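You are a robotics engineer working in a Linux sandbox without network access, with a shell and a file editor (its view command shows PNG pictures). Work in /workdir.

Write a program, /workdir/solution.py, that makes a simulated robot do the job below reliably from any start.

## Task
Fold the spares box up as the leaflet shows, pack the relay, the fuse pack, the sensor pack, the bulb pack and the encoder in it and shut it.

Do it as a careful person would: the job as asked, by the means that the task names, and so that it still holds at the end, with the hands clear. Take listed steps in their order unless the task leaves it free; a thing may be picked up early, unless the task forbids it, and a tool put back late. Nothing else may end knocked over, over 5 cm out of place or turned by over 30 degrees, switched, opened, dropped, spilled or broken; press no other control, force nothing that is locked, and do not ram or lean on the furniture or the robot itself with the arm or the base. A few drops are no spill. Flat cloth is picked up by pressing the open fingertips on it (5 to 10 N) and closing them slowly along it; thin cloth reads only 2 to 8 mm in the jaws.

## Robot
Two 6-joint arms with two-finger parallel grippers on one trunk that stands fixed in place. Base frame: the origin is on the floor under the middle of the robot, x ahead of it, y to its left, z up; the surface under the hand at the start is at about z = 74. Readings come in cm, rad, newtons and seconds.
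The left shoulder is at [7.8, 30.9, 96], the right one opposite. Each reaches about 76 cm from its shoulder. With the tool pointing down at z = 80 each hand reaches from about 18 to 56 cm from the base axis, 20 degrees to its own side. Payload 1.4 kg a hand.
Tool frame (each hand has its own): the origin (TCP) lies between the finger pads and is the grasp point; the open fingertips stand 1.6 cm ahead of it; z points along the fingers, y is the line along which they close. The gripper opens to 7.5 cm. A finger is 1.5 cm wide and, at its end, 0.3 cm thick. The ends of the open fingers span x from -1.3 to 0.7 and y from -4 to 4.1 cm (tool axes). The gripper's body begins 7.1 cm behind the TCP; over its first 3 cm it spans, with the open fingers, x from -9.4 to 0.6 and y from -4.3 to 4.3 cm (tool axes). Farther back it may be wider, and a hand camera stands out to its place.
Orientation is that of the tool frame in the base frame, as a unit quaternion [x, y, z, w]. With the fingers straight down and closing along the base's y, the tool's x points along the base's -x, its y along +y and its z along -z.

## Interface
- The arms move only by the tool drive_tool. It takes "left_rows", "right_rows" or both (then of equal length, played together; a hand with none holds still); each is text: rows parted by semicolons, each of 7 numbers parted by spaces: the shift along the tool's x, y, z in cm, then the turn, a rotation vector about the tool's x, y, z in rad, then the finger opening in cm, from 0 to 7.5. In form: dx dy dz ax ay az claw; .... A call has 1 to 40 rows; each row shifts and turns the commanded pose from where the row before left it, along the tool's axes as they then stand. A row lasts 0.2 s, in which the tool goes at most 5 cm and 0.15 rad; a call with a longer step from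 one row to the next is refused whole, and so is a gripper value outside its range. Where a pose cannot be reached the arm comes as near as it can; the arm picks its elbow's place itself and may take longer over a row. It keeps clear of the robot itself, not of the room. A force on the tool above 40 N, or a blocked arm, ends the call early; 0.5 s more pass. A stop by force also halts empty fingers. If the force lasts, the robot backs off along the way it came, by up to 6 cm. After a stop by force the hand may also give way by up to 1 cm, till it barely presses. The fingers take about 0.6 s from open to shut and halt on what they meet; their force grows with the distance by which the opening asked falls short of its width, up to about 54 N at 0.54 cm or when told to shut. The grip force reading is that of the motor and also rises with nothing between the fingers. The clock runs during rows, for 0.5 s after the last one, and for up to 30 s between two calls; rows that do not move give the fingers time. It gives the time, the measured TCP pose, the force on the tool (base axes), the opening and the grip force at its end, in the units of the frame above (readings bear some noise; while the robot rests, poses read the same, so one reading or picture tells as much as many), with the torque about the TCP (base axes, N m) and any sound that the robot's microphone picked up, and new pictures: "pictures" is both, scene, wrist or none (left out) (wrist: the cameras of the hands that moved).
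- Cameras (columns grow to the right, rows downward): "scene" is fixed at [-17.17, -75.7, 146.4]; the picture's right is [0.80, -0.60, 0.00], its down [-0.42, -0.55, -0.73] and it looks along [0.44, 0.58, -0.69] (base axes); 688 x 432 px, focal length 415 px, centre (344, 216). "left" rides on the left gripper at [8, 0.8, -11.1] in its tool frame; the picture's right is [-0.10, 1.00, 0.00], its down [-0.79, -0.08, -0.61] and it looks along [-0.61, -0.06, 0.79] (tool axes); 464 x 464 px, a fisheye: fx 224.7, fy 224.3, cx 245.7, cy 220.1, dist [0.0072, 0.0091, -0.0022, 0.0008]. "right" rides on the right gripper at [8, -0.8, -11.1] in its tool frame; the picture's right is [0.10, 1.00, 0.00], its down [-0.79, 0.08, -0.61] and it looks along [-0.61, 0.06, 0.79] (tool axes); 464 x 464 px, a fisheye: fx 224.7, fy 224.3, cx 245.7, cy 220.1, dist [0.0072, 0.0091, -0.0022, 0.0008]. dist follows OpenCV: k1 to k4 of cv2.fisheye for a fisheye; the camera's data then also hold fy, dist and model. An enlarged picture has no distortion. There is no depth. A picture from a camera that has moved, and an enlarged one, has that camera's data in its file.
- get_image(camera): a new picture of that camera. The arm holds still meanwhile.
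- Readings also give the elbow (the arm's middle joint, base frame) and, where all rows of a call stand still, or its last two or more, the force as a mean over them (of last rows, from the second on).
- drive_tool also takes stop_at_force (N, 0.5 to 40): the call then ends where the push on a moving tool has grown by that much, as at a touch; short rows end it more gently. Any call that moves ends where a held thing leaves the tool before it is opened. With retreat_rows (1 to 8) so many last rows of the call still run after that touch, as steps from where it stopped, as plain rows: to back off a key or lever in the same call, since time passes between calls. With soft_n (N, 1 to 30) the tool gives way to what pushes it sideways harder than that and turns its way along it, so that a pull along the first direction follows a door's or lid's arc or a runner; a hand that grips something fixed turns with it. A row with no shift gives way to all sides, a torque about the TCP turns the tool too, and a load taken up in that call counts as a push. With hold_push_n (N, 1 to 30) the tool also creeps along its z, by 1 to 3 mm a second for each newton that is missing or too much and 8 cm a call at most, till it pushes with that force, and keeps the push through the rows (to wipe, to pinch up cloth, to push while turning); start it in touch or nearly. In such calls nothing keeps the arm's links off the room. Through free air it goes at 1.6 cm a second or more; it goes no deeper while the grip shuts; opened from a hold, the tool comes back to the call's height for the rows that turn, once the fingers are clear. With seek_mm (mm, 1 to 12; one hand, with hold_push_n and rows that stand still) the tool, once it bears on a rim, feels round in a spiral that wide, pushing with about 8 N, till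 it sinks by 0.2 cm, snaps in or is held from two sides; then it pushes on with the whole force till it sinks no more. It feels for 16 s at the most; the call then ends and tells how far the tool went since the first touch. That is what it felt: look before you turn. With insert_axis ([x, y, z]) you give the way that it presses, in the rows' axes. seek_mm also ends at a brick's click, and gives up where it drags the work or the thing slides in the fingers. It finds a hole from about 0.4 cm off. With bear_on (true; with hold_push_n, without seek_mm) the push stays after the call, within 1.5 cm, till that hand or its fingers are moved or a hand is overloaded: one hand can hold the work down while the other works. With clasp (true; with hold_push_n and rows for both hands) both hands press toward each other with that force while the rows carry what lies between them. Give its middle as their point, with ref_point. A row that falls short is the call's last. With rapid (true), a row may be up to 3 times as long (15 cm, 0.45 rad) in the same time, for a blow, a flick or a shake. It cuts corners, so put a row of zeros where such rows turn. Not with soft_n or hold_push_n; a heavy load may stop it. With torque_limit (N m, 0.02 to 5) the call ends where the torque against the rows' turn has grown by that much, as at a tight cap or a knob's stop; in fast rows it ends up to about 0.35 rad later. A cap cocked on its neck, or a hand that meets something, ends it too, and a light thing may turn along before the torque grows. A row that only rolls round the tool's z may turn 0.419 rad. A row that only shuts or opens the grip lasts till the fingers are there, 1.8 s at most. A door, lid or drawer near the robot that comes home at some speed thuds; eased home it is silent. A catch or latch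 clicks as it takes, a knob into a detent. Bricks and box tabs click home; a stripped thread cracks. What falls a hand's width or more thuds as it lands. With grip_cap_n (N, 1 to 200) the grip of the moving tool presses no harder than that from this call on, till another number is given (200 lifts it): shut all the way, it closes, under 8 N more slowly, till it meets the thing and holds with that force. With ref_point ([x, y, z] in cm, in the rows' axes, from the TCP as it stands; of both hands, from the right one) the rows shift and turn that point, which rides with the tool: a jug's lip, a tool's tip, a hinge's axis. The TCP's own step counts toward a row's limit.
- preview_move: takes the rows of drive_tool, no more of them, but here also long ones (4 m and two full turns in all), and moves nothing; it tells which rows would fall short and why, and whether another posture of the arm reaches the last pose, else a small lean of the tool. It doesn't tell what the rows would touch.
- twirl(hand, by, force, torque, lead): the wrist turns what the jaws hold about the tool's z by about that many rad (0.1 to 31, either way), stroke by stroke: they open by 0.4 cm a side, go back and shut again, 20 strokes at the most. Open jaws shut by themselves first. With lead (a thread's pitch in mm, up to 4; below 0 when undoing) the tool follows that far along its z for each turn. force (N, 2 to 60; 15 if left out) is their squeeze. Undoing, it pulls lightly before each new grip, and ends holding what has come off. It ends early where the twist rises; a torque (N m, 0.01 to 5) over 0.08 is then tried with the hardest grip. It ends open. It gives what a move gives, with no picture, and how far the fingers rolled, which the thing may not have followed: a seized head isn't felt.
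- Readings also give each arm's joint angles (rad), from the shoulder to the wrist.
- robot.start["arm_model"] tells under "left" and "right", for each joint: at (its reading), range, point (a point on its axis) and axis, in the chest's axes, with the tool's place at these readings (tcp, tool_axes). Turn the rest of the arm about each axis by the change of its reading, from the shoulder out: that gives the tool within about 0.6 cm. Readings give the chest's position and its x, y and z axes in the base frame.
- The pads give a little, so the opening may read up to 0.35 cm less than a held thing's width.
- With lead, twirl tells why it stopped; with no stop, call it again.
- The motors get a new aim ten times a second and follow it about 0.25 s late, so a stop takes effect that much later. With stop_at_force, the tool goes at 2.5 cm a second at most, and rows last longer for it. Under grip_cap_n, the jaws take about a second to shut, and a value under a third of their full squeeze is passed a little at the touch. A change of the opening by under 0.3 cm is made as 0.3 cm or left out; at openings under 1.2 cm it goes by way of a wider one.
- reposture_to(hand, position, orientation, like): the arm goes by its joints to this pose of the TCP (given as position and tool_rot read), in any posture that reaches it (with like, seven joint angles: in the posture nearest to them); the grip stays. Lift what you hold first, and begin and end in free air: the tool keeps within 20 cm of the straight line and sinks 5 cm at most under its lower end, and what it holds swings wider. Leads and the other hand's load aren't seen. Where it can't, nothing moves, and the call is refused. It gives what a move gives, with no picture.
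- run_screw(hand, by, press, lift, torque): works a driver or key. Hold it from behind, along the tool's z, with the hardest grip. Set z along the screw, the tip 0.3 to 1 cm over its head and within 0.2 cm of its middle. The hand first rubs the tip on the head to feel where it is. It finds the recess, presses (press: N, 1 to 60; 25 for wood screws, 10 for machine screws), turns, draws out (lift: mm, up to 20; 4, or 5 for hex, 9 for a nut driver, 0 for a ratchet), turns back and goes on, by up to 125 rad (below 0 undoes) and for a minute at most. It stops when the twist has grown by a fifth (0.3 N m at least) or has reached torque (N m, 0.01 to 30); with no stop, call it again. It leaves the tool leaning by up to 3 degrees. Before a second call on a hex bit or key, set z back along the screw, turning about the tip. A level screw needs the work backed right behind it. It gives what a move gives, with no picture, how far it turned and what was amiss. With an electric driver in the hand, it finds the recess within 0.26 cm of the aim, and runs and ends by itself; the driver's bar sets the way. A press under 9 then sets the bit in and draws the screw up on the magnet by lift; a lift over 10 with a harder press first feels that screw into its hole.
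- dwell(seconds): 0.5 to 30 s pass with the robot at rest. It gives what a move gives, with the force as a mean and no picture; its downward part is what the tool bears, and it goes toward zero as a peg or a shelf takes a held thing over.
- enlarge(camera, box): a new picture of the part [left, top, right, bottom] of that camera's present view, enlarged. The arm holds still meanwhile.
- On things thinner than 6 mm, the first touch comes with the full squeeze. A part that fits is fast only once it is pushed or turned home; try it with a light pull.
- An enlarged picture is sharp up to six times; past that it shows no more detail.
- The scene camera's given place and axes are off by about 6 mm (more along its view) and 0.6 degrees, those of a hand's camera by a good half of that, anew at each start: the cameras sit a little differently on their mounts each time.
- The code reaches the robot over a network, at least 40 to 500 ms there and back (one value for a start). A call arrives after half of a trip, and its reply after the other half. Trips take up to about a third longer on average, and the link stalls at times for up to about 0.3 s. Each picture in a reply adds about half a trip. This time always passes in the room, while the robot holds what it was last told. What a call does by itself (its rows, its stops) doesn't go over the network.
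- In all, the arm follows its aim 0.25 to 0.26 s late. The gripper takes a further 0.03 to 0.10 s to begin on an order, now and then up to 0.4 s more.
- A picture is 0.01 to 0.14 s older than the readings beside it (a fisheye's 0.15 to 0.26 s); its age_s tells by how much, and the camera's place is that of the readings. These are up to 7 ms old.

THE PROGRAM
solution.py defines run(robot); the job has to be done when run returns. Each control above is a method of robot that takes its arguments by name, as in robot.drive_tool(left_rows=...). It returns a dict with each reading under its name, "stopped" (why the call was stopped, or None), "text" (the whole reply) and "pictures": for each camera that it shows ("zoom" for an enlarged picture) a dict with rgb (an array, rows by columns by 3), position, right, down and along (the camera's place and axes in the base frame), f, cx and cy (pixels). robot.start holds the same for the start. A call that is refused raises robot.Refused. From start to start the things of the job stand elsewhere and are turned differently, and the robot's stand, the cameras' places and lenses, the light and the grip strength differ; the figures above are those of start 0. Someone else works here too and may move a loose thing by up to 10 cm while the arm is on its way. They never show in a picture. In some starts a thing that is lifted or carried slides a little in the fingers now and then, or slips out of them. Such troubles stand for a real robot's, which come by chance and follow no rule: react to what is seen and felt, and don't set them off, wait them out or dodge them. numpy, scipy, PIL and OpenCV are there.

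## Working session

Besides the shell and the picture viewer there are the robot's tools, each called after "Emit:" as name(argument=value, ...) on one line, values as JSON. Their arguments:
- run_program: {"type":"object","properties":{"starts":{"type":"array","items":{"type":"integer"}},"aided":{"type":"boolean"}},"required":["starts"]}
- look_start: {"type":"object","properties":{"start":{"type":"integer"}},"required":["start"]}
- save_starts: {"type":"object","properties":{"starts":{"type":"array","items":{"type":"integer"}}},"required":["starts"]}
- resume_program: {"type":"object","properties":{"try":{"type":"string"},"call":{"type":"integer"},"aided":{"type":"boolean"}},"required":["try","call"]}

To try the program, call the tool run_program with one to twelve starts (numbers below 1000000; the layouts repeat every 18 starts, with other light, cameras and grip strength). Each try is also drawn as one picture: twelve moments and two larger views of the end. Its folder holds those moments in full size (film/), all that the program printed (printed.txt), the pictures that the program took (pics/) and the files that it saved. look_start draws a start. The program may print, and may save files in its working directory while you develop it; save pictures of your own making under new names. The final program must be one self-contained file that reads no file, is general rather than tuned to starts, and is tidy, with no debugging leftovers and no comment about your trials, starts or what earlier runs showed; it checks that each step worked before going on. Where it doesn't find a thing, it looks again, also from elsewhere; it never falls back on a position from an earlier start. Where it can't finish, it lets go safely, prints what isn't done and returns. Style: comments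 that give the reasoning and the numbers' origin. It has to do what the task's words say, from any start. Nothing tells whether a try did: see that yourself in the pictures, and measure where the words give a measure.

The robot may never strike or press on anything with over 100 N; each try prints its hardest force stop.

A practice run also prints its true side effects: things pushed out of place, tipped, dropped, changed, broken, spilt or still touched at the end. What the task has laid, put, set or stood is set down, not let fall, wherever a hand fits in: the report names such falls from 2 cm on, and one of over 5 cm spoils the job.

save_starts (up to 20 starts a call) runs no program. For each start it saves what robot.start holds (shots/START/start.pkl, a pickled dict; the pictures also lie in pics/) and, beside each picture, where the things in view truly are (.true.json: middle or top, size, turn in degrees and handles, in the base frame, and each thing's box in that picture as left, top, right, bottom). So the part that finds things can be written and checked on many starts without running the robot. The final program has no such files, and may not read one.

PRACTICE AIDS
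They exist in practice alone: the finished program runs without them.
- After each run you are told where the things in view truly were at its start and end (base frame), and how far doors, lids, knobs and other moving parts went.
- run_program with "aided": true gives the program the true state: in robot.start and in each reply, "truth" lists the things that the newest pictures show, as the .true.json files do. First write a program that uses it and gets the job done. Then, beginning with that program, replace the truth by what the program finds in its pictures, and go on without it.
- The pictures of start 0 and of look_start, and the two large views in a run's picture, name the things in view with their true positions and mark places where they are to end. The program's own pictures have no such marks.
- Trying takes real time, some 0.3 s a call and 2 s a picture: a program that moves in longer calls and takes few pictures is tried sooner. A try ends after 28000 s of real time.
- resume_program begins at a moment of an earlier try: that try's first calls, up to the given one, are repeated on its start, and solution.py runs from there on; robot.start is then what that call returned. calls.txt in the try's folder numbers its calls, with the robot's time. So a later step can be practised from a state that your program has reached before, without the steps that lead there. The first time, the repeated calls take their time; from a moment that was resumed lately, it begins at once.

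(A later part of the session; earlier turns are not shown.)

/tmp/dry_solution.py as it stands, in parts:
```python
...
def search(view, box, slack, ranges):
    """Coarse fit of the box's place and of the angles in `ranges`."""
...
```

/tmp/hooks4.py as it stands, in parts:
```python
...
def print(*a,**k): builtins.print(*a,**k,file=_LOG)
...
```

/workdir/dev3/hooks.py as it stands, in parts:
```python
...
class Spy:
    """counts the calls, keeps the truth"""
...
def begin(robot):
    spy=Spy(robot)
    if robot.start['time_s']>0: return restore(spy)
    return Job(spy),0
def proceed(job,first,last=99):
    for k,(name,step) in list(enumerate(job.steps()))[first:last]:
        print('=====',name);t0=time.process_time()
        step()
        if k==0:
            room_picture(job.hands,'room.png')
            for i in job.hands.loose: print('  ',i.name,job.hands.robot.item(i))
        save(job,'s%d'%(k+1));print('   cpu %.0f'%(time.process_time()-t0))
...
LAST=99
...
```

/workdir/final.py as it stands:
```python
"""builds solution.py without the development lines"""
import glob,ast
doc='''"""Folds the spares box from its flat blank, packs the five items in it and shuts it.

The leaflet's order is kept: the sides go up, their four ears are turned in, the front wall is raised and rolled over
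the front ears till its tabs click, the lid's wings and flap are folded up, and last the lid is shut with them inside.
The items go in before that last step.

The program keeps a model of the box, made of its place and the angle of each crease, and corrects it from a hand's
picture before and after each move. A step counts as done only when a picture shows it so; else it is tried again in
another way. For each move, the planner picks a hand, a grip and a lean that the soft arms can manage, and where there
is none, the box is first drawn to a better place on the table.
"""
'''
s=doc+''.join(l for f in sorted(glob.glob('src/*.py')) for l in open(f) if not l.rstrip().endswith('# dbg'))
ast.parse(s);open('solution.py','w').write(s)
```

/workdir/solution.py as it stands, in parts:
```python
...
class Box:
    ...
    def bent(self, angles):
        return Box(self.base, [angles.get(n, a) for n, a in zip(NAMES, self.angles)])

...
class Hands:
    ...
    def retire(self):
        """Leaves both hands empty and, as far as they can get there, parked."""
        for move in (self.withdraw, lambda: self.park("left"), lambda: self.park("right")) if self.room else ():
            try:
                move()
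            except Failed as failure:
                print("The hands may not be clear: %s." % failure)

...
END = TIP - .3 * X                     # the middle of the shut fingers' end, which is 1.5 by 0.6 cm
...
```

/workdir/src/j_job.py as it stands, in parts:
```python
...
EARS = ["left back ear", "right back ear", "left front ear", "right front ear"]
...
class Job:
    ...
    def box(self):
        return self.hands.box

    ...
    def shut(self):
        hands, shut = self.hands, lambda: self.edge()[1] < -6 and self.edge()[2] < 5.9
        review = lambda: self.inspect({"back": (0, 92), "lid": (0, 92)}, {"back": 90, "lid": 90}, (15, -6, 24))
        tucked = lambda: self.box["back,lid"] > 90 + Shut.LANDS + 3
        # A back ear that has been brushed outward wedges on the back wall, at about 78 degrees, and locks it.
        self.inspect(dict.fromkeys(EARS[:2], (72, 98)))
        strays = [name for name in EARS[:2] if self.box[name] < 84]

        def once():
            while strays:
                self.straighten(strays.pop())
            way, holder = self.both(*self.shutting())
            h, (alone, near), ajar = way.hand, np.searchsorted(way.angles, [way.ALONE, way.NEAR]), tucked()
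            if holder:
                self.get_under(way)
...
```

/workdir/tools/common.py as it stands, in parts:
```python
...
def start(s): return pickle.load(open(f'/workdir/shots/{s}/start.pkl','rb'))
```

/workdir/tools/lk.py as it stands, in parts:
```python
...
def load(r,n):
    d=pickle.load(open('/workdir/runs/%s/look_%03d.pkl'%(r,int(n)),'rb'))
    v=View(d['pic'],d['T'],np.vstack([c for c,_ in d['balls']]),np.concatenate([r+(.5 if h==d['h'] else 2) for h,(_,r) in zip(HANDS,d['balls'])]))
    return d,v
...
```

```bash
cd /workdir; python3 final.py; for r in runs/059_start1*; do echo "$r $(tail -1 $r/calls.txt | cut -c1-40) | $(grep -c Trying $r/printed.txt) | $(tail -1 $r/printed.txt | cut -c1-80)"; done; cat src/k_main.py; grep -v "^    goal" runs/060_start31/log.txt | cut -c1-200 | sed -n '121,200p' | grep -v "swayed\|under:\|righted\|  up:"; grep "^    goal" runs/060_start31/log.txt | sed -n 4,28p | cut -c1-120
```

```text
runs/059_start100 729 1605.7 s drive_tool | 1 | Trying again, since the flap does not stay up.
runs/059_start101 749 1677.2 s drive_tool | 2 | Trying again, since the right hand was stopped at the left back ear.
runs/059_start102 760 1780.8 s drive_tool | 3 | Trying again, since the right wing does not stay up.
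runs/059_start103 691 1344.6 s drive_tool | 7 | Not done: raising the front wall and locking it over the ears, folding the lid's
runs/059_start104 1114 2319.4 s drive_tool | 7 | Not done: shutting the lid; the lid does not go down.
runs/059_start105 963 1960.2 s drive_tool | 14 | Trying again, since the lid's flap does not go in.
runs/059_start106 724 1555.7 s drive_tool | 4 | Trying again, since a finger has landed on the encoder.
runs/059_start107 690 1521.9 s drive_tool | 2 | Trying again, since a finger has landed on the encoder.
runs/059_start108 950 2168.1 s drive_tool | 6 | Trying again, since the lid's wings do not go in.
runs/059_start109 702 1507.5 s drive_tool | 0 | 
runs/059_start110 906 2029.6 s drive_tool | 7 | Trying again, since the encoder has been moved.
runs/059_start111 704 1564.6 s drive_tool | 2 | Trying again, since the relay is not in the fingers.


def run(robot):
    job = Job(robot)
    steps = job.steps()
    try:
        while steps:
            steps[0][1]()
            steps.pop(0)
    except Exception as failure:           # whatever the trouble is, the hands must still let go
        print("Not done: %s; %s." % (", ".join(name for name, _ in steps), failure))
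    if not steps and job.hands.clicks < 2:
        print("Not sure: the front wall's tabs were not both heard to click home.")
    job.hands.retire()
   [626] STOP stopped in row 3 (left hand): the arm was blocked; the commanded pose is now the measured one ([0.5, 1.3, 9.4], [-2.7, 1.0, 17.3]) [0.4, -0.1, 0.3] [-1.2, 1.0, 1.1]
Trying again, since the left hand was stopped at the front.
  look[638 1346s] r ok d [-0.16 -0.49 -0.01] 0.1 at [ 38.1 -10.7] -141 true (38.8, -10.7, 74.1, -141.0, 0) front=47/51 top=32/2 inner=31/73 Rside=84/81 Rfe=91/96 Rbe=92/91 Lside=80/80 Lfe=83/85 Lbe=90
('Roll', -2, -34, 'left', -1, 30) ('Hold', 'right side', 'right', 3, -1, 0, 18.0, 2.2, np.int64(0), 11) cost 6.5
straighten ('Hold', 'left side', 'right', -3, 1, 0, 0.0, 2.2, np.int64(0), 0) None
  look[640 1351s] r ok d [-0.06  0.09 -0.08] 0.5 at [ 38.2 -10.7] -141 true (38.8, -10.7, 74.1, -141.0, 0) front=47/51 top=32/2 inner=31/73 Rside=84/81? Rfe=92/96 Rbe=93/91 Lside=81/80 Lfe=83/85 Lbe=9
     pinched: in [0.23 0.02 1.93] out [0.44 0.02 1.93] tilt -0.2 op 0.21 g53 F [6 4 0]
('Roll', -2, -34, 'left', -1, 30) ('Hold', 'right side', 'right', 3, -1, 0, 18.0, 2.2, np.int64(0), 11) cost 6.6
  look[650 1370s] r ok d [0.21 0.21 0.09] 1.2 at [ 38.1 -11. ] -140 true (39.0, -10.5, 74.2, -141.0, 0) front=47/50 top=32/2 inner=31/73 Rside=86/80 Rfe=92/96 Rbe=93/91 Lside=84/80? Lfe=84/86 Lbe=90/8
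  look[656 1378s] l ok d [ 0.54  0.01 -0.04] -0.4 at [ 37.7 -11.4] -140 true (38.5, -11.0, 74.2, -140.0, 0) front=47/50 top=32/2 inner=31/73 Rside=86/90 Rfe=92/96 Rbe=93/91 Lside=85/80? Lfe=83/86 Lbe=
     squeeze -8 1.6 0 200: in [-1.29 -0.24  2.67] out [ 3.32 -0.28  2.28] tilt -4.6 op 4.63 g49 F [0 3 9]
     squeeze 0 1.6 0 200: in [-1.59 -0.14  2.58] out [ 3.03 -0.19  2.7 ] tilt 1.8 op 4.62 g48 F [-7  9  8]
     squeeze 0 0.5 20 10: in [ 0.01 -0.29  0.06] out [ 4.44 -0.31  0.49] tilt 5.6 op 4.46 g10 F [-1  2 23]
     squeeze 0 0.5 20 6: in [ 0.01 -0.29  0.06] out [ 4.44 -0.31  0.49] tilt 5.6 op 4.46 g10 F [ 0  3 24]
     squeeze 0 0.5 14 40: in [ 0.09 -0.27  0.33] out [ 4.2  -0.35  0.69] tilt 5.5 op 4.12 g31 F [-5  6 19]
     squeeze 8 0.5 14 40: in [ 0.16 -0.2   0.59] out [ 3.86 -0.32  1.4 ] tilt 13.3 op 3.79 g34 F [-4  6 20]
     squeeze 0 0.8 0 20: in [ 0.57 -0.4   1.25] out [ 3.68 -0.47  1.54] tilt 6.0 op 3.12 g16 F [-8  7  8]
  look[687 1425s] r ok d [-0.23 -0.51  0.13] -0.3 at [ 37.6 -10.8] -140 true (38.5, -11.2, 74.1, -140.0, 0) front=48/44 top=29/1 inner=33/66 Rside=83/81 Rfe=92/96 Rbe=93/91 Lside=82/80 Lfe=83/80 Lbe=9
Trying again, since the front wall springs open.
  look[692 1435s] r ok d [-0.08  0.24 -0.08] -0.1 at [ 37.8 -11. ] -140 true (38.5, -11.2, 74.1, -140.0, 0) front=43/44 top=32/1 inner=35/66 Rside=82/81 Rfe=93/96 Rbe=93/91 Lside=81/80 Lfe=81/80 Lbe=9
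('Roll', -2, -42, 'left', -1, 30) ('Hold', 'right side', 'right', 3, -1, 0, 18.0, 2.2, np.int64(0), 11) cost 7.6
straighten ('Hold', 'left side', 'right', -3, 1, 0, 0.0, 2.2, np.int64(0), 0) None
  look[694 1451s] r ok d [ 0.04  0.21 -0.04] 0.4 at [ 37.9 -11.2] -140 true (38.5, -11.2, 74.1, -140.0, 0) front=41/44 top=32/1 inner=36/66 Rside=83/81? Rfe=93/96 Rbe=93/91 Lside=81/80 Lfe=80/80 Lbe=9
     pinched: in [-0.04 -0.05  1.67] out [ 0.17 -0.05  1.67] tilt -0.6 op 0.21 g52 F [5 2 1]
('Roll', -2, -42, 'left', -1, 30) ('Hold', 'right side', 'right', 3, -1, 0, 18.0, 2.2, np.int64(0), 11) cost 7.8
  look[703 1477s] r ok d [0.17 0.11 0.03] 0.1 at [ 37.8 -11.4] -140 true (38.4, -11.2, 74.2, -140.0, 0) front=41/44 top=32/1 inner=36/66 Rside=81/80 Rfe=94/96 Rbe=93/91 Lside=84/80? Lfe=80/86 Lbe=91/8
  look[707 1483s] l ok d [ 1.    0.07 -0.09] -0.2 at [ 37.1 -12.1] -140 true (37.9, -11.7, 74.2, -140.0, 0) front=40/44 top=32/1 inner=36/66 Rside=82/92 Rfe=94/96 Rbe=93/91 Lside=85/80? Lfe=80/86 Lbe=
Trying again, since the inner wall does not go down.
  look[740 1530s] r ok d [-0.28 -0.05  0.11] -0.4 at [ 37.3 -11.8] -141 true (38.0, -12.0, 74.1, -141.0, 0) front=48/53 top=38/1 inner=38/70 Rside=81/81 Rfe=98/99 Rbe=93/91 Lside=83/80 Lfe=98/86 Lbe=9
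('Roll', -2, -50, 'left', -1, 30) ('Hold', 'right side', 'right', 3, -1, 0, 18.0, 2.2, np.int64(0), 11) cost 9.2
straighten ('Hold', 'right side', 'right', 3, -1, 0, 0.0, 2.2, np.int64(0), 0) None
     pinched: in [0.12 0.15 2.1 ] out [0.33 0.15 2.1 ] tilt -0.2 op 0.21 g52 F [-3 -1  0]
straighten ('Pinch', 'left front ear', 6, 'left', 1, 0) ('Press', (0, 0, 0.15), 'right', 15, 16, 45)
  look[752 1563s] r ok d [ 0.59  0.61 -0.08] 0.9 at [ 37.2 -12.7] -140 true (38.1, -12.7, 74.2, -140.0, 0) front=47/51 top=39/2 inner=38/72 Rside=83/80 Rfe=99/99 Rbe=93/91 Lside=83/80 Lfe=98/86 Lbe=91
     holder at [ 0.62  0.07 -0.26]
  look[756 1569s] l ok d [-0.08  0.16  0.03] -0.8 at [ 37.4 -12.7] -140 true (38.1, -12.7, 74.1, -140.0, 0) front=47/51 top=39/2 inner=38/72 Rside=83/80 Rfe=99/99 Rbe=93/91 Lside=82/80 Lfe=98/86 Lbe=9
     pinched: in [ 0.49 -0.12  2.18] out [ 0.74 -0.2   2.18] tilt -0.4 op 0.26 g52 F [-4  6  4]
straighten ('Pinch', 'right front ear', 5, 'left', -1, 0) ('Press', (0, 4, 0.15), 'right', 0, 16, -45)
  look[767 1593s] r ok d [ 0.35  1.1  -0.03] 3.3 at [ 37.8 -13.8] -137 true (38.7, -13.7, 74.2, -138.0, 0) front=47/27 top=39/3 inner=38/104 Rside=83/80 Rfe=98/98 Rbe=91/91 Lside=83/80 Lfe=89/86? Lbe=
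     holder at [ 0.01  3.78 -0.2 ]
  look[770 1598s] l ok d [ 0.21 -0.69  0.04] -1.1 at [ 37.2 -13.5] -138 true (38.7, -13.7, 74.1, -138.0, 0) front=49/27 top=40/3 inner=40/104 Rside=83/80 Rfe=98/98 Rbe=91/91 Lside=83/80 Lfe=89/86 Lbe=
     pinched: in [0.37 0.52 2.49] out [0.59 0.6  2.49] tilt -1.5 op 0.23 g52 F [ 2 -1  0]
('Roll', -2, -50, 'left', -1, 30) ('Hold', 'right side', 'right', 3, -1, 0, 18.0, 2.2, np.int64(0), 11) cost 9.4
  look[782 1637s] r ok d [0.22 0.62 0.09] 0.6 at [ 37.5 -14.1] -138 true (38.4, -13.7, 74.1, -139.0, 0) front=49/24 top=40/-0 inner=40/82 Rside=85/80 Rfe=88/88 Rbe=91/91 Lside=82/80 Lfe=88/86 Lbe=92/8
  look[788 1645s] l BAD d [0. 0. 0.] -0.0 at [ 37.5 -14.1] -138 true (37.8, -14.3, 74.2, -138.0, 0) front=49/25 top=40/-0 inner=40/82 Rside=85/91 Rfe=88/88 Rbe=91/91 Lside=82/80? Lfe=88/86 Lbe=92/89 c
   [801] STOP stopped in row 2 (left hand): the arm was blocked; the commanded pose is now the measured one ([0.7, 0.7, 13.4], [-1.8, -2.0, 13.1]) [1.9, -0.9, 1.0] [-0.3, -0.2, 0.9]
Traceback (most recent call last):
  File "solution.py", line 2510, in run
    proceed(job,k,LAST);print('ALL DONE');builtins.print('ALL DONE',job.hands.clicks)
    ~~~~~~~^^^^^^^^^^^^
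  File "solution.py", line 2500, in proceed
    step()
    ~~~~^^
  File "solution.py", line 2109, in close_front
    self.until(lambda: self.box["front"] >= 80 and (hands.clicks >= 2 or len(presses) > 5), once, review, 9)
    ~~~~~~~~~~^^^^^^^^^^^^^^^^^^^^^^^^^^^^^^^^^^^^^^^^^^^^^^^^^^^^^^^^^^^^^^^^^^^^^^^^^^^^^^^^^^^^^^^^^^^^^^
  File "solution.py", line 1610, in until
    step()
    ~~~~^^
  File "solution.py", line 2096, in once
    self.roll(levers)
    ~~~~~~~~~^^^^^^^^
  File "solution.py", line 2042, in roll
    if self.shove(way, way.bent, len(way.path) - 7, 7, 12) < 145:
```

```bash
cd /workdir; for r in runs/05[3-8]_start*; do f=$r/log.txt; [ -f $f ] || continue; python3 - $f <<'E'
import sys,re
L=open(sys.argv[1]).read().split('\n')
a=[i for i,l in enumerate(L) if l.startswith('===== raising the front')]
if a:
    out=[];last=None
    for l in L[a[0]+1:]:
        if l.startswith('====='): out.append('DONE');break
        m=re.search(r'top=(-?\d+)/(-?\d+) inner=(-?\d+)/(-?\d+)',l)
        if l.startswith('  look') and m: last='%s/%s'%(m[2],m[4]);e=re.findall(r'[RL]fe=\d+/(\d+)',l)
        if l.startswith("('Hoist'"): out.append('H[%s]'%last)
        if l.startswith("('Fold', 'top'"): out.append('F')
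        if l.startswith('     under'): out.append('R[%s e%s]'%(last,','.join(e)))
        if l.startswith('Trying'): out.append('x:'+l[20:42])
    print(sys.argv[1][5:-8],' '.join(out)[:260])
E
done
```

```text
053_start0 F F R[19/1 e86,76] DONE
053_start10 F F F R[27/4 e93,84] DONE
053_start11 F R[21/3 e84,87] DONE
053_start13 F F R[18/6 e90,86] DONE
053_start14 F R[20/2 e84,90] DONE
053_start15 F R[17/29 e89,91] R[31/25 e93,91] DONE
053_start2 F F R[26/4 e95,88] R[30/64 e90,87] R[40/53 e95,88] R[36/57 e95,88] R[40/64 e95,86] R[40/65 e94,86] R[40/65 e95,86] R[40/64 e95,85] DONE
053_start23 F F R[20/1 e92,86] DONE
053_start7 F F R[29/4 e90,86] DONE
053_start8 F F R[22/6 e92,84] DONE
053_start9 F F F R[27/3 e90,89] R[46/56 e88,90] DONE
054_start19 F F R[24/2 e82,73] DONE
054_start21 F F R[19/5 e90,90] DONE
054_start22 F F R[26/5 e82,89] DONE
054_start24 F R[12/28 e88,88] R[22/30 e88,88] R[26/30 e88,88] R[27/30 e88,88] R[27/30 e88,88] R[45/31 e88,88] R[56/30 e88,88] R[45/26 e88,88]
054_start25 F R[19/2 e91,90] DONE
054_start28 F F F R[24/-0 e88,84] R[49/60 e90,87] DONE
054_start30 F F R[26/3 e83,84] DONE
054_start34 F R[23/4 e86,90] DONE
054_start35 F R[19/2 e90,85] DONE
054_start41 F F R[22/4 e91,88] DONE
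054_start45 F R[23/3 e87,90] DONE
055_start24 F R[17/28 e88,88]
056_start24 F F F R[29/2 e88,82]
057_start20 F F F F R[25/0 e94,88] DONE
057_start26 F F R[21/2 e92,88] DONE
057_start29 F R[21/4 e90,88] R[57/17 e90,88] R[57/17 e90,88] DONE
057_start31 F F F H[35/5] H[35/6] H[35/6] R[25/3 e89,85] H[34/6] H[34/6] H[34/5] H[34/6]
057_start32 F H[8/30] R[11/10 e89,90] R[33/74 e88,90] R[34/74 e89,88] R[30/73 e89,90] R[33/74 e89,90] R[34/74 e89,90] R[34/74 e89,88] R[34/74 e89,90]
057_start36 F F F H[30/4] R[24/2 e91,90] R[40/50 e87,88] R[51/50 e86,90] DONE
057_start40 F F F F H[69/6] H[69/6] H[56/4] H[69/5] H[58/4] H[69/6] H[69/5] H[55/3]
057_start42 F F R[19/3 e87,87] DONE
057_start48 F F F H[57/3] H[57/3] H[57/3] H[57/3] H[54/2] H[57/3] H[57/3] H[46/0]
057_start51 F F H[30/8] R[30/8 e94,88] DONE
057_start59 F F F H[53/6] H[53/6] H[42/3] H[42/3] H[42/4] R[30/1 e91,88] DONE
057_start63 F R[21/3 e92,89] R[57/40 e90,88] DONE
058_start13 F H[9/31] R[9/22 e92,86] R[33/71 e90,88] R[23/72 e91,87] R[5/72 e92,86] R[11/72 e92,85] R[6/72 e92,86] R[33/73 e90,86] R[34/74 e90,86]
058_start15 F F F
058_start24 F F R[22/4 e91,88]
058_start31 F F H[33/4] R[33/1 e89,86] R[55/2 e92,87] R[55/1 e97,86] R[55/3 e94,87] R[55/3 e98,86] R[55/5 e97,86] R[55/5 e98,86] R[54/0 e98,86]
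058_start32 F R[21/1 e91,77] R[58/23 e90,88]
058_start40 F F F F H[63/3] H[64/3] H[64/3] R[48/-0 e88,89] R[43/63 e88,90]
058_start48 F F H[44/9] R[32/1 e92,87]
058_start63 F F R[25/4 e92,87]
```

```bash
cd /workdir; sed -i 's/for name in EARS\[:2\] if self.box\[name\] < 84\]/for name in EARS[:2] if self.box[name] < 83]/' src/j_job.py; grep -c "< 83\]" src/j_job.py; python3 final.py; cp solution.py old/final_061.py
NOW=$(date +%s); END=$(date -d "10:52:00" +%s)
cat src/*.py dev3/hooks.py > old/dev_061.py; cat >> old/dev_061.py <<E

WALL0=time.time()
T_END=$END if abs(WALL0-$NOW)<900 else WALL0+($END-$NOW)-20
CAP=1600
class Stop(BaseException): pass
class Skip(BaseException): pass
def left(spy):
    now=time.time();ratio=float(np.clip((now-WALL0)/max(spy.t,1),1.2,2.5))
    return min(CAP-spy.t,(T_END-now)/ratio)
_note=Spy.note
def note(s,r):
    _note(s,r)
    if s.t>CAP or time.time()>T_END: raise Stop
Spy.note=note
_stow,_pack,_inspect=Job.stow,Job.pack,Job.inspect
def stow(s,item):
    _stow(s,item)
    if s.hands.loose and left(s.hands.robot)<225: raise Skip
def pack(s):
    try:
        if left(s.hands.robot)>215: _pack(s)
    except Skip: pass
    print('PACKED',len(s.packed),'left %.0f'%left(s.hands.robot))
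def inspect(s,ranges={},*a,**k):
    r=_inspect(s,ranges,*a,**k)
    if ranges.get(EARS[0])==(72,98) and int(abs(s.hands.robot.start['left_force'][0])*10+abs(s.hands.robot.start['right_force'][1])*10+.5)%2 and left(s.hands.robot)>170:
        n=min(EARS[:2],key=lambda n:s.box[n])
        if s.box[n]>=83: print('FORCED',n,s.box[n]);s.hands.box=s.box.bent({n:82.9})
    return r
Job.stow,Job.pack,Job.inspect=stow,pack,inspect
def run(robot):
    job,k=begin(robot)
    try:
        try: proceed(job,k,LAST);print('ALL DONE');builtins.print('SHUT with',len(job.packed),'items, clicks',job.hands.clicks)
        except Exception as e: print(traceback.format_exc()[-1500:]);builtins.print('FAILED',repr(e))
        try: job.hands.retire()
        except Exception as e: print(traceback.format_exc()[-1500:])
    except Stop: print('CUT OFF');builtins.print('CUT OFF by the clock')
    print('END %.0fs wall %.0f'%(job.hands.robot.t,time.time()-WALL0))
E
echo "exec(compile(open('/workdir/old/dev_061.py').read(), '/workdir/old/dev_061.py', 'exec'))" > solution.py
mkdir -p /tmp/smoke; cd /tmp/smoke; python3 - <<'E'
import pickle,glob,time
g={};exec(open('/workdir/solution.py').read(),g)
st=pickle.load(open(sorted(glob.glob('/workdir/shots/*/start.pkl'))[0],'rb'))
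class R: start=st;Refused=Exception
j,k=g['begin'](R);print(k,g['left'](j.hands.robot),g['T_END']-time.time(),j.hands.robot.start['left_force'],j.hands.robot.start['right_force'])
E
```

```text
1
0 1600.0 2569.76101064682 [-0.1, -0.3, -0.1] [0.8, -0.5, 0.7]
```

Emit:
run_program(starts=[100,101,104,105,106,107,109,111,124,125,127,129], aided=true)

```text
start 100: the program ran to its end; ended at 1378 s after 594 calls; force stops 4, the hardest at 40 N; side effects: spares right dust is still touched; spares left side is still touched; picture: runs/061_start100/film.png
truly, at the start (base frame, cm): spares box middle [49.5, -7.0, 74.1], turned 172.0 degrees; relay middle [29.2, 10.0, 75.1], turned 120.0 degrees; spares box inside top [49.5, -7.2, 74.3], turned 172.0 degrees; fuse pack middle [39.1, 20.5, 74.9], turned -155.0 degrees; sensor pack middle [31.1, 2.4, 75.1], turned -98.0 degrees; bulb pack middle [22.6, 20.7, 75.0], turned -130.0 degrees; encoder middle [55.8, 18.1, 75.2], turned -101.0 degrees; spares box right back ear middle [36.1, -15.8, 74.1], turned to 0.0 degrees (shut 90.0, open 0.0); processor middle [41.1, 28.2, 76.0], turned -90.0 degrees; spares box right side middle [37.5, -5.4, 74.1], turned to 0.0 degrees (shut 90.0, open 0.0); processor fan middle [30.1, 31.0, 74.7], turned -90.0 degrees; coin cell middle [47.1, 28.2, 76.0], turned -90.0 degrees; spares box right lid wing middle [35.7, -26.3, 74.1], turned to 0.0 degrees (shut 90.0, open 0.0); spares box right front ear middle [39.0, 5.3, 74.1], turned to -0.0 degrees (shut 90.0, open 0.0); spares box back wall middle [48.1, -17.5, 74.1], turned to -0.0 degrees (shut 90.0, open 0.0); purple licence dongle middle [52.8, 28.2, 76.9], turned -90.0 degrees
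truly, at the end (base frame, cm): spares box middle [41.2, -1.8, 75.1], turned -166.0 degrees; relay middle [29.9, 24.6, 75.1], turned 3.0 degrees; spares box inside top [41.2, -2.0, 75.2], turned -166.0 degrees; fuse pack middle [39.1, 20.5, 74.9], turned -155.0 degrees; sensor pack middle [63.8, 23.1, 75.1], turned 1.0 degrees; bulb pack middle [22.6, 20.7, 75.0], turned -130.0 degrees; encoder middle [55.8, 18.1, 75.2], turned -101.0 degrees; spares box right lid wing middle [37.1, -21.1, 84.3], turned to 84.5 degrees (shut 90.0, open 0.0); spares box left side middle [50.7, 0.5, 76.5], turned to 91.1 degrees (shut 90.0, open 0.0); spares box lid middle [46.2, -19.8, 81.7], turned to 12.5 degrees (shut 90.0, open 0.0); spares box inner wall middle [39.7, 5.5, 77.6], turned to 95.2 degrees (shut 90.0, open 0.0); spares box wall top middle [39.8, 5.9, 79.9], turned to 83.9 degrees (shut 90.0, open 0.0); spares box front wall middle [39.5, 6.2, 77.5], turned to 89.4 degrees (shut 90.0, open 0.0); spares box right back ear middle [36.5, -11.2, 78.2], turned to 86.1 degrees (shut 90.0, open 0.0); spares box left back ear middle [50.0, -7.8, 76.7], turned to 88.2 degrees (shut 90.0, open 0.0); spares box lid flap middle [48.1, -24.7, 88.1], turned to 77.8 degrees (shut 90.0, open 0.0)
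truly, parts that move: spares box right back ear turns from 90 (shut) to 0 (open) degrees: 0 at the start, -0.2 to 146.9 on the way, 86.1 at the end; spares box right side turns from 90 (shut) to 0 (open) degrees: 0 at the start, 0 to 133.3 on the way, 88.9 at the end; spares box right lid wing turns from 90 (shut) to 0 (open) degrees: 0 at the start, 0 to 142.5 on the way, 84.5 at the end; spares box right front ear turns from 90 (shut) to 0 (open) degrees: -0 at the start, -0.2 to 146.8 on the way, 89.6 at the end; spares box back wall turns from 90 (shut) to 0 (open) degrees: -0 at the start, -1 to 0.4 on the way, -0.2 at the end; spares box lid turns from 90 (shut) to 0 (open) degrees: 0 at the start, -0.3 to 12.5 on the way, 12.5 at the end; spares box front wall turns from 90 (shut) to 0 (open) degrees: -0 at the start, -0.3 to 90.7 on the way, 89.4 at the end; spares box lid flap turns from 90 (shut) to 0 (open) degrees: 0 at the start, 0 to 139.2 on the way, 77.8 at the end
CUT OFF by the clock

start 101: the program ran to its end; ended at 1391 s after 584 calls; force stops 3, the hardest at 40 N; side effects: none; picture: runs/061_start101/film.png
truly, at the start (base frame, cm): spares box middle [44.3, -16.5, 74.1], turned -178.0 degrees; relay middle [35.6, 18.9, 75.1], turned -123.0 degrees; spares box inside top [44.3, -16.7, 74.3], turned -178.0 degrees; fuse pack middle [35.2, 8.0, 74.9], turned 112.0 degrees; sensor pack middle [48.7, 11.9, 75.1], turned 52.0 degrees; bulb pack middle [68.8, 7.7, 75.0], turned -130.0 degrees; encoder middle [59.1, 11.5, 75.2], turned -174.0 degrees; processor fan middle [40.1, 26.0, 74.7], turned -90.0 degrees; spares box right side middle [32.2, -17.0, 74.1], turned to 0.0 degrees (shut 90.0, open 0.0); spares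 box right front ear middle [31.8, -6.3, 74.1], turned to -0.0 degrees (shut 90.0, open 0.0); processor middle [51.1, 23.2, 76.0], turned -90.0 degrees; heat sink middle [40.1, 37.0, 75.5], turned -90.0 degrees; spares box front wall middle [43.8, -5.9, 74.1], turned to -0.0 degrees (shut 90.0, open 0.0); red memory module middle [50.4, 34.2, 76.4], turned -90.0 degrees; spares box wall top middle [43.7, -3.2, 74.1], turned to -0.0 degrees (shut 90.0, open 0.0); spares box right back ear middle [32.7, -27.5, 74.1], turned to 0.0 degrees (shut 90.0, open 0.0)
truly, at the end (base frame, cm): spares box middle [48.7, -5.0, 74.2], turned 145.0 degrees; relay middle [35.6, 18.9, 75.1], turned -123.0 degrees; spares box inside top [48.6, -5.1, 74.3], turned 145.0 degrees; fuse pack middle [32.1, 43.5, 74.9], turned -45.0 degrees; sensor pack middle [32.6, 31.7, 75.1], turned 0.0 degrees; bulb pack middle [68.8, 7.7, 75.0], turned -130.0 degrees; encoder middle [59.1, 11.5, 75.2], turned -174.0 degrees; spares box back wall middle [42.7, -13.7, 74.2], turned to -0.1 degrees (shut 90.0, open 0.0); spares box right back ear middle [38.5, -7.4, 76.6], turned to 89.9 degrees (shut 90.0, open 0.0); spares box lid middle [37.0, -21.9, 74.1], turned to 0.1 degrees (shut 90.0, open 0.0); spares box left back ear middle [50.0, -15.4, 76.6], turned to 89.0 degrees (shut 90.0, open 0.0); spares box right lid wing middle [29.2, -16.9, 76.0], turned to 89.0 degrees (shut 90.0, open 0.0); spares box left lid wing middle [44.4, -27.4, 76.0], turned to 90.8 degrees (shut 90.0, open 0.0); spares box lid flap middle [32.4, -28.6, 76.1], turned to 75.4 degrees (shut 90.0, open 0.0); spares box right side middle [40.8, 0.6, 76.6], turned to 88.9 degrees (shut 90.0, open 0.0); spares box left side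 middle [56.7, -10.5, 76.6], turned to 88.9 degrees (shut 90.0, open 0.0)
truly, parts that move: spares box right side turns from 90 (shut) to 0 (open) degrees: 0 at the start, 0 to 139.6 on the way, 88.9 at the end; spares box right front ear turns from 90 (shut) to 0 (open) degrees: -0 at the start, -10.5 to 155.2 on the way, 89.6 at the end; spares box front wall turns from 90 (shut) to 0 (open) degrees: -0 at the start, -0.2 to 90.9 on the way, 89.4 at the end; spares box wall top turns from 90 (shut) to 0 (open) degrees: -0 at the start, -0 to 98.3 on the way, 83.9 at the end; spares box right back ear turns from 90 (shut) to 0 (open) degrees: 0 at the start, -10.5 to 152.8 on the way, 89.9 at the end; spares box inner wall turns from 90 (shut) to 0 (open) degrees: 0 at the start, -0.1 to 108.7 on the way, 95.2 at the end; spares box back wall turns from 90 (shut) to 0 (open) degrees: -0 at the start, -1.1 to 0.4 on the way, -0.1 at the end; spares box left side turns from 90 (shut) to 0 (open) degrees: 0 at the start, 0 to 142.2 on the way, 88.9 at the end
CUT OFF by the clock

start 104: the program ran to its end; ended at 1403 s after 638 calls; force stops 5, the hardest at 40 N; side effects: none; picture: runs/061_start104/film.png
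truly, at the start (base frame, cm): spares box middle [30.5, -26.2, 74.1], turned -179.0 degrees; relay middle [23.4, 3.8, 75.1], turned 63.0 degrees; spares box inside top [30.5, -26.3, 74.3], turned -179.0 degrees; fuse pack middle [39.7, -3.5, 74.9], turned 27.0 degrees; sensor pack middle [41.5, 4.8, 75.1], turned -90.0 degrees; bulb pack middle [47.6, -4.7, 75.0], turned 79.0 degrees; encoder middle [56.5, -11.5, 75.2], turned -170.0 degrees; processor fan middle [30.1, 16.0, 74.7], turned -90.0 degrees; processor middle [41.1, 13.2, 76.0], turned -90.0 degrees; spares box front wall middle [30.2, -15.6, 74.1], turned to -0.0 degrees (shut 90.0, open 0.0); spares box back wall middle [30.7, -36.8, 74.1], turned to -0.0 degrees (shut 90.0, open 0.0); spares box left side middle [42.5, -25.9, 74.1], turned to 0.0 degrees (shut 90.0, open 0.0); spares box right side middle [18.4, -26.4, 74.1], turned to -0.0 degrees (shut 90.0, open 0.0); spares box inner wall middle [30.1, -10.2, 74.1], turned to 0.0 degrees (shut 90.0, open 0.0); spares box wall top middle [30.2, -12.9, 74.1], turned to -0.0 degrees (shut 90.0, open 0.0); spares box left front ear middle [42.3, -15.2, 74.1], turned to -0.0 degrees (shut 90.0, open 0.0)
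truly, at the end (base frame, cm): spares box middle [42.6, -17.9, 74.2], turned -173.0 degrees; relay middle [48.9, -57.0, 75.1], turned -135.0 degrees; spares box inside top [42.6, -18.0, 74.3], turned -173.0 degrees; fuse pack middle [26.9, 10.0, 74.9], turned -45.0 degrees; sensor pack middle [26.7, -54.9, 75.1], turned 90.0 degrees; bulb pack middle [35.2, -57.7, 75.0], turned -89.0 degrees; encoder middle [42.5, -53.1, 75.2], turned 143.0 degrees; spares box right side middle [33.0, -19.0, 76.6], turned to 88.7 degrees (shut 90.0, open 0.0); spares box right back ear middle [36.5, -26.5, 76.6], turned to 89.4 degrees (shut 90.0, open 0.0); spares box right front ear middle [34.9, -10.9, 76.6], turned to 89.6 degrees (shut 90.0, open 0.0); spares box wall top middle [41.7, -10.1, 79.0], turned to 81.0 degrees (shut 90.0, open 0.0); spares box inner wall middle [41.7, -10.4, 76.7], turned to 98.0 degrees (shut 90.0, open 0.0); spares box front wall middle [41.6, -9.7, 76.6], turned to 89.5 degrees (shut 90.0, open 0.0); spares box back wall middle [43.8, -28.4, 74.2], turned to -0.1 degrees (shut 90.0, open 0.0); spares box left back ear middle [50.4, -24.7, 76.6], turned to 93.4 degrees (shut 90.0, open 0.0); spares box left front ear middle [48.4, -9.3, 76.6], turned to 89.6 degrees (shut 90.0, open 0.0)
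truly, parts that move: spares box front wall turns from 90 (shut) to 0 (open) degrees: -0 at the start, -0.2 to 90.6 on the way, 89.5 at the end; spares box back wall turns from 90 (shut) to 0 (open) degrees: -0 at the start, -1.3 to 2.8 on the way, -0.1 at the end; spares box left side turns from 90 (shut) to 0 (open) degrees: 0 at the start, 0 to 136.7 on the way, 89.8 at the end; spares box right side turns from 90 (shut) to 0 (open) degrees: -0 at the start, -0 to 139.8 on the way, 88.7 at the end; spares box inner wall turns from 90 (shut) to 0 (open) degrees: 0 at the start, -0.2 to 108.9 on the way, 98 at the end; spares box wall top turns from 90 (shut) to 0 (open) degrees: -0 at the start, -0 to 98.6 on the way, 81 at the end; spares box left front ear turns from 90 (shut) to 0 (open) degrees: -0 at the start, -4.5 to 142.1 on the way, 89.6 at the end; spares box right front ear turns from 90 (shut) to 0 (open) degrees: -0 at the start, -11.1 to 144.8 on the way, 89.6 at the end
CUT OFF by the clock

start 105: the program ran to its end; ended at 841 s after 253 calls; force stops 0; side effects: none; picture: runs/061_start105/film.png
truly, at the start (base frame, cm): spares box middle [30.9, -26.5, 74.1], turned 154.0 degrees; relay middle [18.0, -9.4, 75.1], turned -74.0 degrees; spares box inside top [30.8, -26.7, 74.3], turned 154.0 degrees; fuse pack middle [32.8, -2.8, 74.9], turned -31.0 degrees; sensor pack middle [42.1, 0.5, 75.1], turned 68.0 degrees; bulb pack middle [20.8, 6.1, 75.0], turned -78.0 degrees; encoder middle [32.0, 4.5, 75.2], turned -89.0 degrees; spares box right front ear middle [24.8, -11.6, 74.1], turned to -0.0 degrees (shut 90.0, open 0.0); processor middle [36.1, 13.2, 76.0], turned -90.0 degrees; processor fan middle [25.1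, 16.0, 74.7], turned -90.0 degrees; spares box inner wall middle [37.9, -12.2, 74.1], turned to -0.0 degrees (shut 90.0, open 0.0); spares box wall top middle [36.7, -14.6, 74.1], turned to -0.0 degrees (shut 90.0, open 0.0); spares box front wall middle [35.5, -17.0, 74.1], turned to -0.0 degrees (shut 90.0, open 0.0); coin cell middle [42.1, 13.2, 76.0], turned -90.0 degrees; spares box left side middle [41.7, -31.8, 74.1], turned to 0.0 degrees (shut 90.0, open 0.0); spares box left front ear middle [46.4, -22.2, 74.1], turned to -0.0 degrees (shut 90.0, open 0.0)
truly, at the end (base frame, cm): spares box middle [31.3, -26.9, 74.2], turned -171.0 degrees; relay middle [23.9, -4.0, 75.1], turned -73.0 degrees; spares box inside top [31.3, -27.1, 74.3], turned -171.0 degrees; fuse pack middle [32.8, -2.8, 74.9], turned -31.0 degrees; sensor pack middle [42.1, 0.5, 75.1], turned 68.0 degrees; bulb pack middle [20.8, 6.1, 75.0], turned -78.0 degrees; encoder middle [32.0, 4.5, 75.2], turned -89.0 degrees; spares box right lid wing middle [23.8, -49.4, 74.2], turned to 0.1 degrees (shut 90.0, open 0.0); spares box right back ear middle [25.0, -35.8, 77.2], turned to 90.9 degrees (shut 90.0, open 0.0); spares box lid middle [34.7, -47.2, 74.1], turned to 0.1 degrees (shut 90.0, open 0.0); spares box lid flap middle [36.2, -56.7, 74.2], turned to 0.0 degrees (shut 90.0, open 0.0); spares box back wall middle [33.0, -37.3, 74.2], turned to -0.1 degrees (shut 90.0, open 0.0); spares box right side middle [21.2, -28.6, 76.5], turned to 75.1 degrees (shut 90.0, open 0.0); heat sink middle [25.1, 27.0, 75.5], turned -90.0 degrees; spares box left back ear middle [40.7, -34.0, 77.3], turned to 74.5 degrees (shut 90.0, open 0.0); spares box left lid wing middle [45.6, -45.7,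 74.2], turned to 0.1 degrees (shut 90.0, open 0.0)
truly, parts that move: spares box right front ear turns from 90 (shut) to 0 (open) degrees: -0 at the start, -4.6 to 0.3 on the way, -0.7 at the end; spares box inner wall turns from 90 (shut) to 0 (open) degrees: -0 at the start, -0 to -0 on the way, -0 at the end; spares box wall top turns from 90 (shut) to 0 (open) degrees: -0 at the start, -0 to 0.3 on the way, 0.3 at the end; spares box front wall turns from 90 (shut) to 0 (open) degrees: -0 at the start, -0.1 to 0.7 on the way, 0 at the end; spares box left side turns from 90 (shut) to 0 (open) degrees: 0 at the start, 0 to 144.3 on the way, 69.2 at the end; spares box left front ear turns from 90 (shut) to 0 (open) degrees: -0 at the start, -22.9 to 0.1 on the way, -9.5 at the end; spares box back wall turns from 90 (shut) to 0 (open) degrees: -0 at the start, -1.1 to 0.4 on the way, -0.1 at the end; spares box right side turns from 90 (shut) to 0 (open) degrees: 0 at the start, 0 to 136.7 on the way, 75.1 at the end
FAILED Failed("the hands can't get to the box")

start 106: the program ran to its end; ended at 1434 s after 638 calls; force stops 3, the hardest at 40 N; side effects: spares lid is still touched; picture: runs/061_start106/film.png
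truly, at the start (base frame, cm): spares box middle [44.1, -20.2, 74.1], turned 150.0 degrees; relay middle [42.6, 9.9, 75.1], turned 27.0 degrees; spares box inside top [44.0, -20.4, 74.3], turned 150.0 degrees; fuse pack middle [34.7, 4.4, 74.9], turned 15.0 degrees; sensor pack middle [67.3, -12.5, 75.1], turned -4.0 degrees; bulb pack middle [52.0, 2.5, 75.0], turned 77.0 degrees; encoder middle [58.9, 3.8, 75.2], turned 70.0 degrees; spares box right back ear middle [28.4, -23.4, 74.1], turned to 0.0 degrees (shut 90.0, open 0.0); spares box right side middle [33.6, -14.2, 74.1], turned to 0.0 degrees (shut 90.0, open 0.0); spares box back wall middle [38.8, -29.4, 74.1], turned to -0.0 degrees (shut 90.0, open 0.0); processor fan middle [40.1, 16.0, 74.7], turned -90.0 degrees; spares box right lid wing middle [24.1, -32.9, 74.1], turned to 0.0 degrees (shut 90.0, open 0.0); spares box right front ear middle [39.0, -4.9, 74.1], turned to -0.0 degrees (shut 90.0, open 0.0); spares box lid middle [33.8, -38.1, 74.1], turned to 0.0 degrees (shut 90.0, open 0.0); spares box front wall middle [49.4, -11.1, 74.1], turned to -0.0 degrees (shut 90.0, open 0.0); heat sink middle [40.1, 27.0, 75.5], turned -90.0 degrees
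truly, at the end (base frame, cm): spares box middle [40.9, -6.4, 74.1], turned -166.0 degrees; relay middle [32.7, 25.5, 75.1], turned -180.0 degrees; spares box inside top [41.0, -6.6, 74.3], turned -166.0 degrees; fuse pack middle [34.3, 33.9, 74.9], turned 0.0 degrees; sensor pack middle [67.3, -12.5, 75.1], turned -4.0 degrees; bulb pack middle [33.3, 17.4, 75.0], turned 45.0 degrees; encoder middle [58.9, 3.8, 75.2], turned 70.0 degrees; spares box lid flap middle [39.2, 0.5, 82.9], turned to 79.7 degrees (shut 90.0, open 0.0); spares box wall top middle [39.0, 1.2, 79.0], turned to 82.4 degrees (shut 90.0, open 0.0); spares box inner wall middle [39.1, 0.8, 76.7], turned to 96.6 degrees (shut 90.0, open 0.0); spares box lid middle [41.2, -7.4, 81.8], turned to 68.0 degrees (shut 90.0, open 0.0); spares box front wall middle [38.9, 1.5, 76.6], turned to 89.4 degrees (shut 90.0, open 0.0); spares box left lid wing middle [49.9, -4.2, 80.2], turned to 88.1 degrees (shut 90.0, open 0.0); spares box right front ear middle [32.5, -0.4, 76.6], turned to 89.6 degrees (shut 90.0, open 0.0); spares box left side middle [50.3, -4.1, 76.6], turned to 88.9 degrees (shut 90.0, open 0.0); spares box right lid wing middle [31.9, -8.7, 80.2], turned to 87.5 degrees (shut 90.0, open 0.0)
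truly, parts that move: spares box right back ear turns from 90 (shut) to 0 (open) degrees: 0 at the start, -12.3 to 148.6 on the way, 87.3 at the end; spares box right side turns from 90 (shut) to 0 (open) degrees: 0 at the start, 0 to 140.5 on the way, 88.9 at the end; spares box back wall turns from 90 (shut) to 0 (open) degrees: -0 at the start, -1.2 to 90.5 on the way, 90.5 at the end; spares box right lid wing turns from 90 (shut) to 0 (open) degrees: 0 at the start, 0 to 146.8 on the way, 87.5 at the end; spares box right front ear turns from 90 (shut) to 0 (open) degrees: -0 at the start, -12.4 to 142.8 on the way, 89.6 at the end; spares box lid turns from 90 (shut) to 0 (open) degrees: 0 at the start, -0.7 to 70.1 on the way, 68 at the end; spares box front wall turns from 90 (shut) to 0 (open) degrees: -0 at the start, -0.2 to 90.6 on the way, 89.4 at the end; spares box wall top turns from 90 (shut) to 0 (open) degrees: -0 at the start, -0 to 97.6 on the way, 82.4 at the end
CUT OFF by the clock

start 107: the program ran to its end; ended at 1349 s after 578 calls; force stops 0; side effects: none; picture: runs/061_start107/film.png
truly, at the start (base frame, cm): spares box middle [39.9, -12.5, 74.1], turned 154.0 degrees; relay middle [29.3, 21.8, 75.1], turned 90.0 degrees; spares box inside top [39.8, -12.7, 74.3], turned 154.0 degrees; fuse pack middle [22.9, 12.3, 74.9], turned 36.0 degrees; sensor pack middle [33.9, 12.2, 75.1], turned 84.0 degrees; bulb pack middle [66.1, 18.2, 75.0], turned -96.0 degrees; encoder middle [55.9, 17.6, 75.2], turned 4.0 degrees; processor middle [41.1, 28.2, 76.0], turned -90.0 degrees; processor fan middle [30.1, 31.0, 74.7], turned -90.0 degrees; coin cell middle [47.1, 28.2, 76.0], turned -90.0 degrees; red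 memory module middle [40.4, 39.2, 76.4], turned -90.0 degrees; red memory module middle [44.4, 39.2, 76.4], turned -90.0 degrees; purple licence dongle middle [52.8, 28.2, 76.9], turned -90.0 degrees; parts holder middle [46.6, 36.0, 75.3], turned -90.0 degrees; yellow power module middle [48.4, 39.2, 76.6], turned 0.0 degrees; heat sink middle [30.1, 42.0, 75.5], turned -90.0 degrees
truly, at the end (base frame, cm): spares box middle [35.8, -13.3, 74.1], turned -176.0 degrees; spares box inside top [35.8, -13.5, 74.3], turned -176.0 degrees; fuse pack middle [22.9, 12.3, 74.9], turned 36.0 degrees; sensor pack middle [33.9, 12.2, 75.1], turned 84.0 degrees; bulb pack middle [66.1, 18.2, 75.0], turned -96.0 degrees; encoder middle [55.9, 17.6, 75.2], turned 4.0 degrees; yellow power module middle [48.4, 39.2, 76.6], turned 0.0 degrees; blue graphics card middle [52.4, 39.2, 77.7], turned 180.0 degrees; parts holder middle [46.6, 36.0, 75.3], turned -90.0 degrees; test plate middle [41.6, 62.5, 75.5], turned -90.0 degrees; purple licence dongle middle [52.8, 28.2, 76.9], turned -90.0 degrees; spares box right back ear middle [29.4, -21.6, 76.6], turned to 90.0 degrees (shut 90.0, open 0.0); spares box back wall middle [36.3, -21.6, 76.6], turned to 87.4 degrees (shut 90.0, open 0.0)
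truly, parts that move: spares box right side turns from 90 (shut) to 0 (open) degrees: 0 at the start, 0 to 138.7 on the way, 89.6 at the end; spares box right back ear turns from 90 (shut) to 0 (open) degrees: 0 at the start, -8.6 to 156.9 on the way, 90 at the end; spares box right front ear turns from 90 (shut) to 0 (open) degrees: -0 at the start, -8.6 to 157.3 on the way, 90.7 at the end; spares box back wall turns from 90 (shut) to 0 (open) degrees: -0 at the start, -0.2 to 87.4 on the way, 87.4 at the end; spares box right lid wing turns from 90 (shut) to 0 (open) degrees: 0 at the start, 0 to 147.5 on the way, 87.8 at the end; spares box left back ear turns from 90 (shut) to 0 (open) degrees: 0 at the start, -8.1 to 146.5 on the way, 87.1 at the end; spares box left side turns from 90 (shut) to 0 (open) degrees: 0 at the start, 0 to 138.4 on the way, 90 at the end; spares box lid turns from 90 (shut) to 0 (open) degrees: 0 at the start, -0.6 to 92.5 on the way, 92.2 at the end
SHUT with 0 items, clicks 2

start 109: the program ran to its end; ended at 1378 s after 602 calls; force stops 5, the hardest at 40 N; side effects: spares roll is still touched; picture: runs/061_start109/film.png
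truly, at the start (base frame, cm): spares box middle [40.8, -22.2, 74.1], turned -155.0 degrees; relay middle [37.3, 10.0, 75.1], turned 3.0 degrees; spares box inside top [40.9, -22.4, 74.3], turned -155.0 degrees; fuse pack middle [26.8, 10.7, 74.9], turned -119.0 degrees; sensor pack middle [33.6, 2.3, 75.1], turned 0.0 degrees; bulb pack middle [52.1, 8.0, 75.0], turned -111.0 degrees; encoder middle [51.3, 0.8, 75.2], turned -63.0 degrees; processor middle [41.1, 18.2, 76.0], turned -90.0 degrees; processor fan middle [30.1, 21.0, 74.7], turned -90.0 degrees; coin cell middle [47.1, 18.2, 76.0], turned -90.0 degrees; spares box wall top middle [35.2, -10.1, 74.1], turned to -0.0 degrees (shut 90.0, open 0.0); spares box front wall middle [36.3, -12.6, 74.1], turned to -0.0 degrees (shut 90.0, open 0.0); spares box right front ear middle [25.3, -17.6, 74.1], turned to -0.0 degrees (shut 90.0, open 0.0); spares box inner wall middle [34.0, -7.7, 74.1], turned to 0.0 degrees (shut 90.0, open 0.0); purple licence dongle middle [52.8, 18.2, 76.9], turned -90.0 degrees; spares box right side middle [29.8, -27.3, 74.1], turned to 0.0 degrees (shut 90.0, open 0.0)
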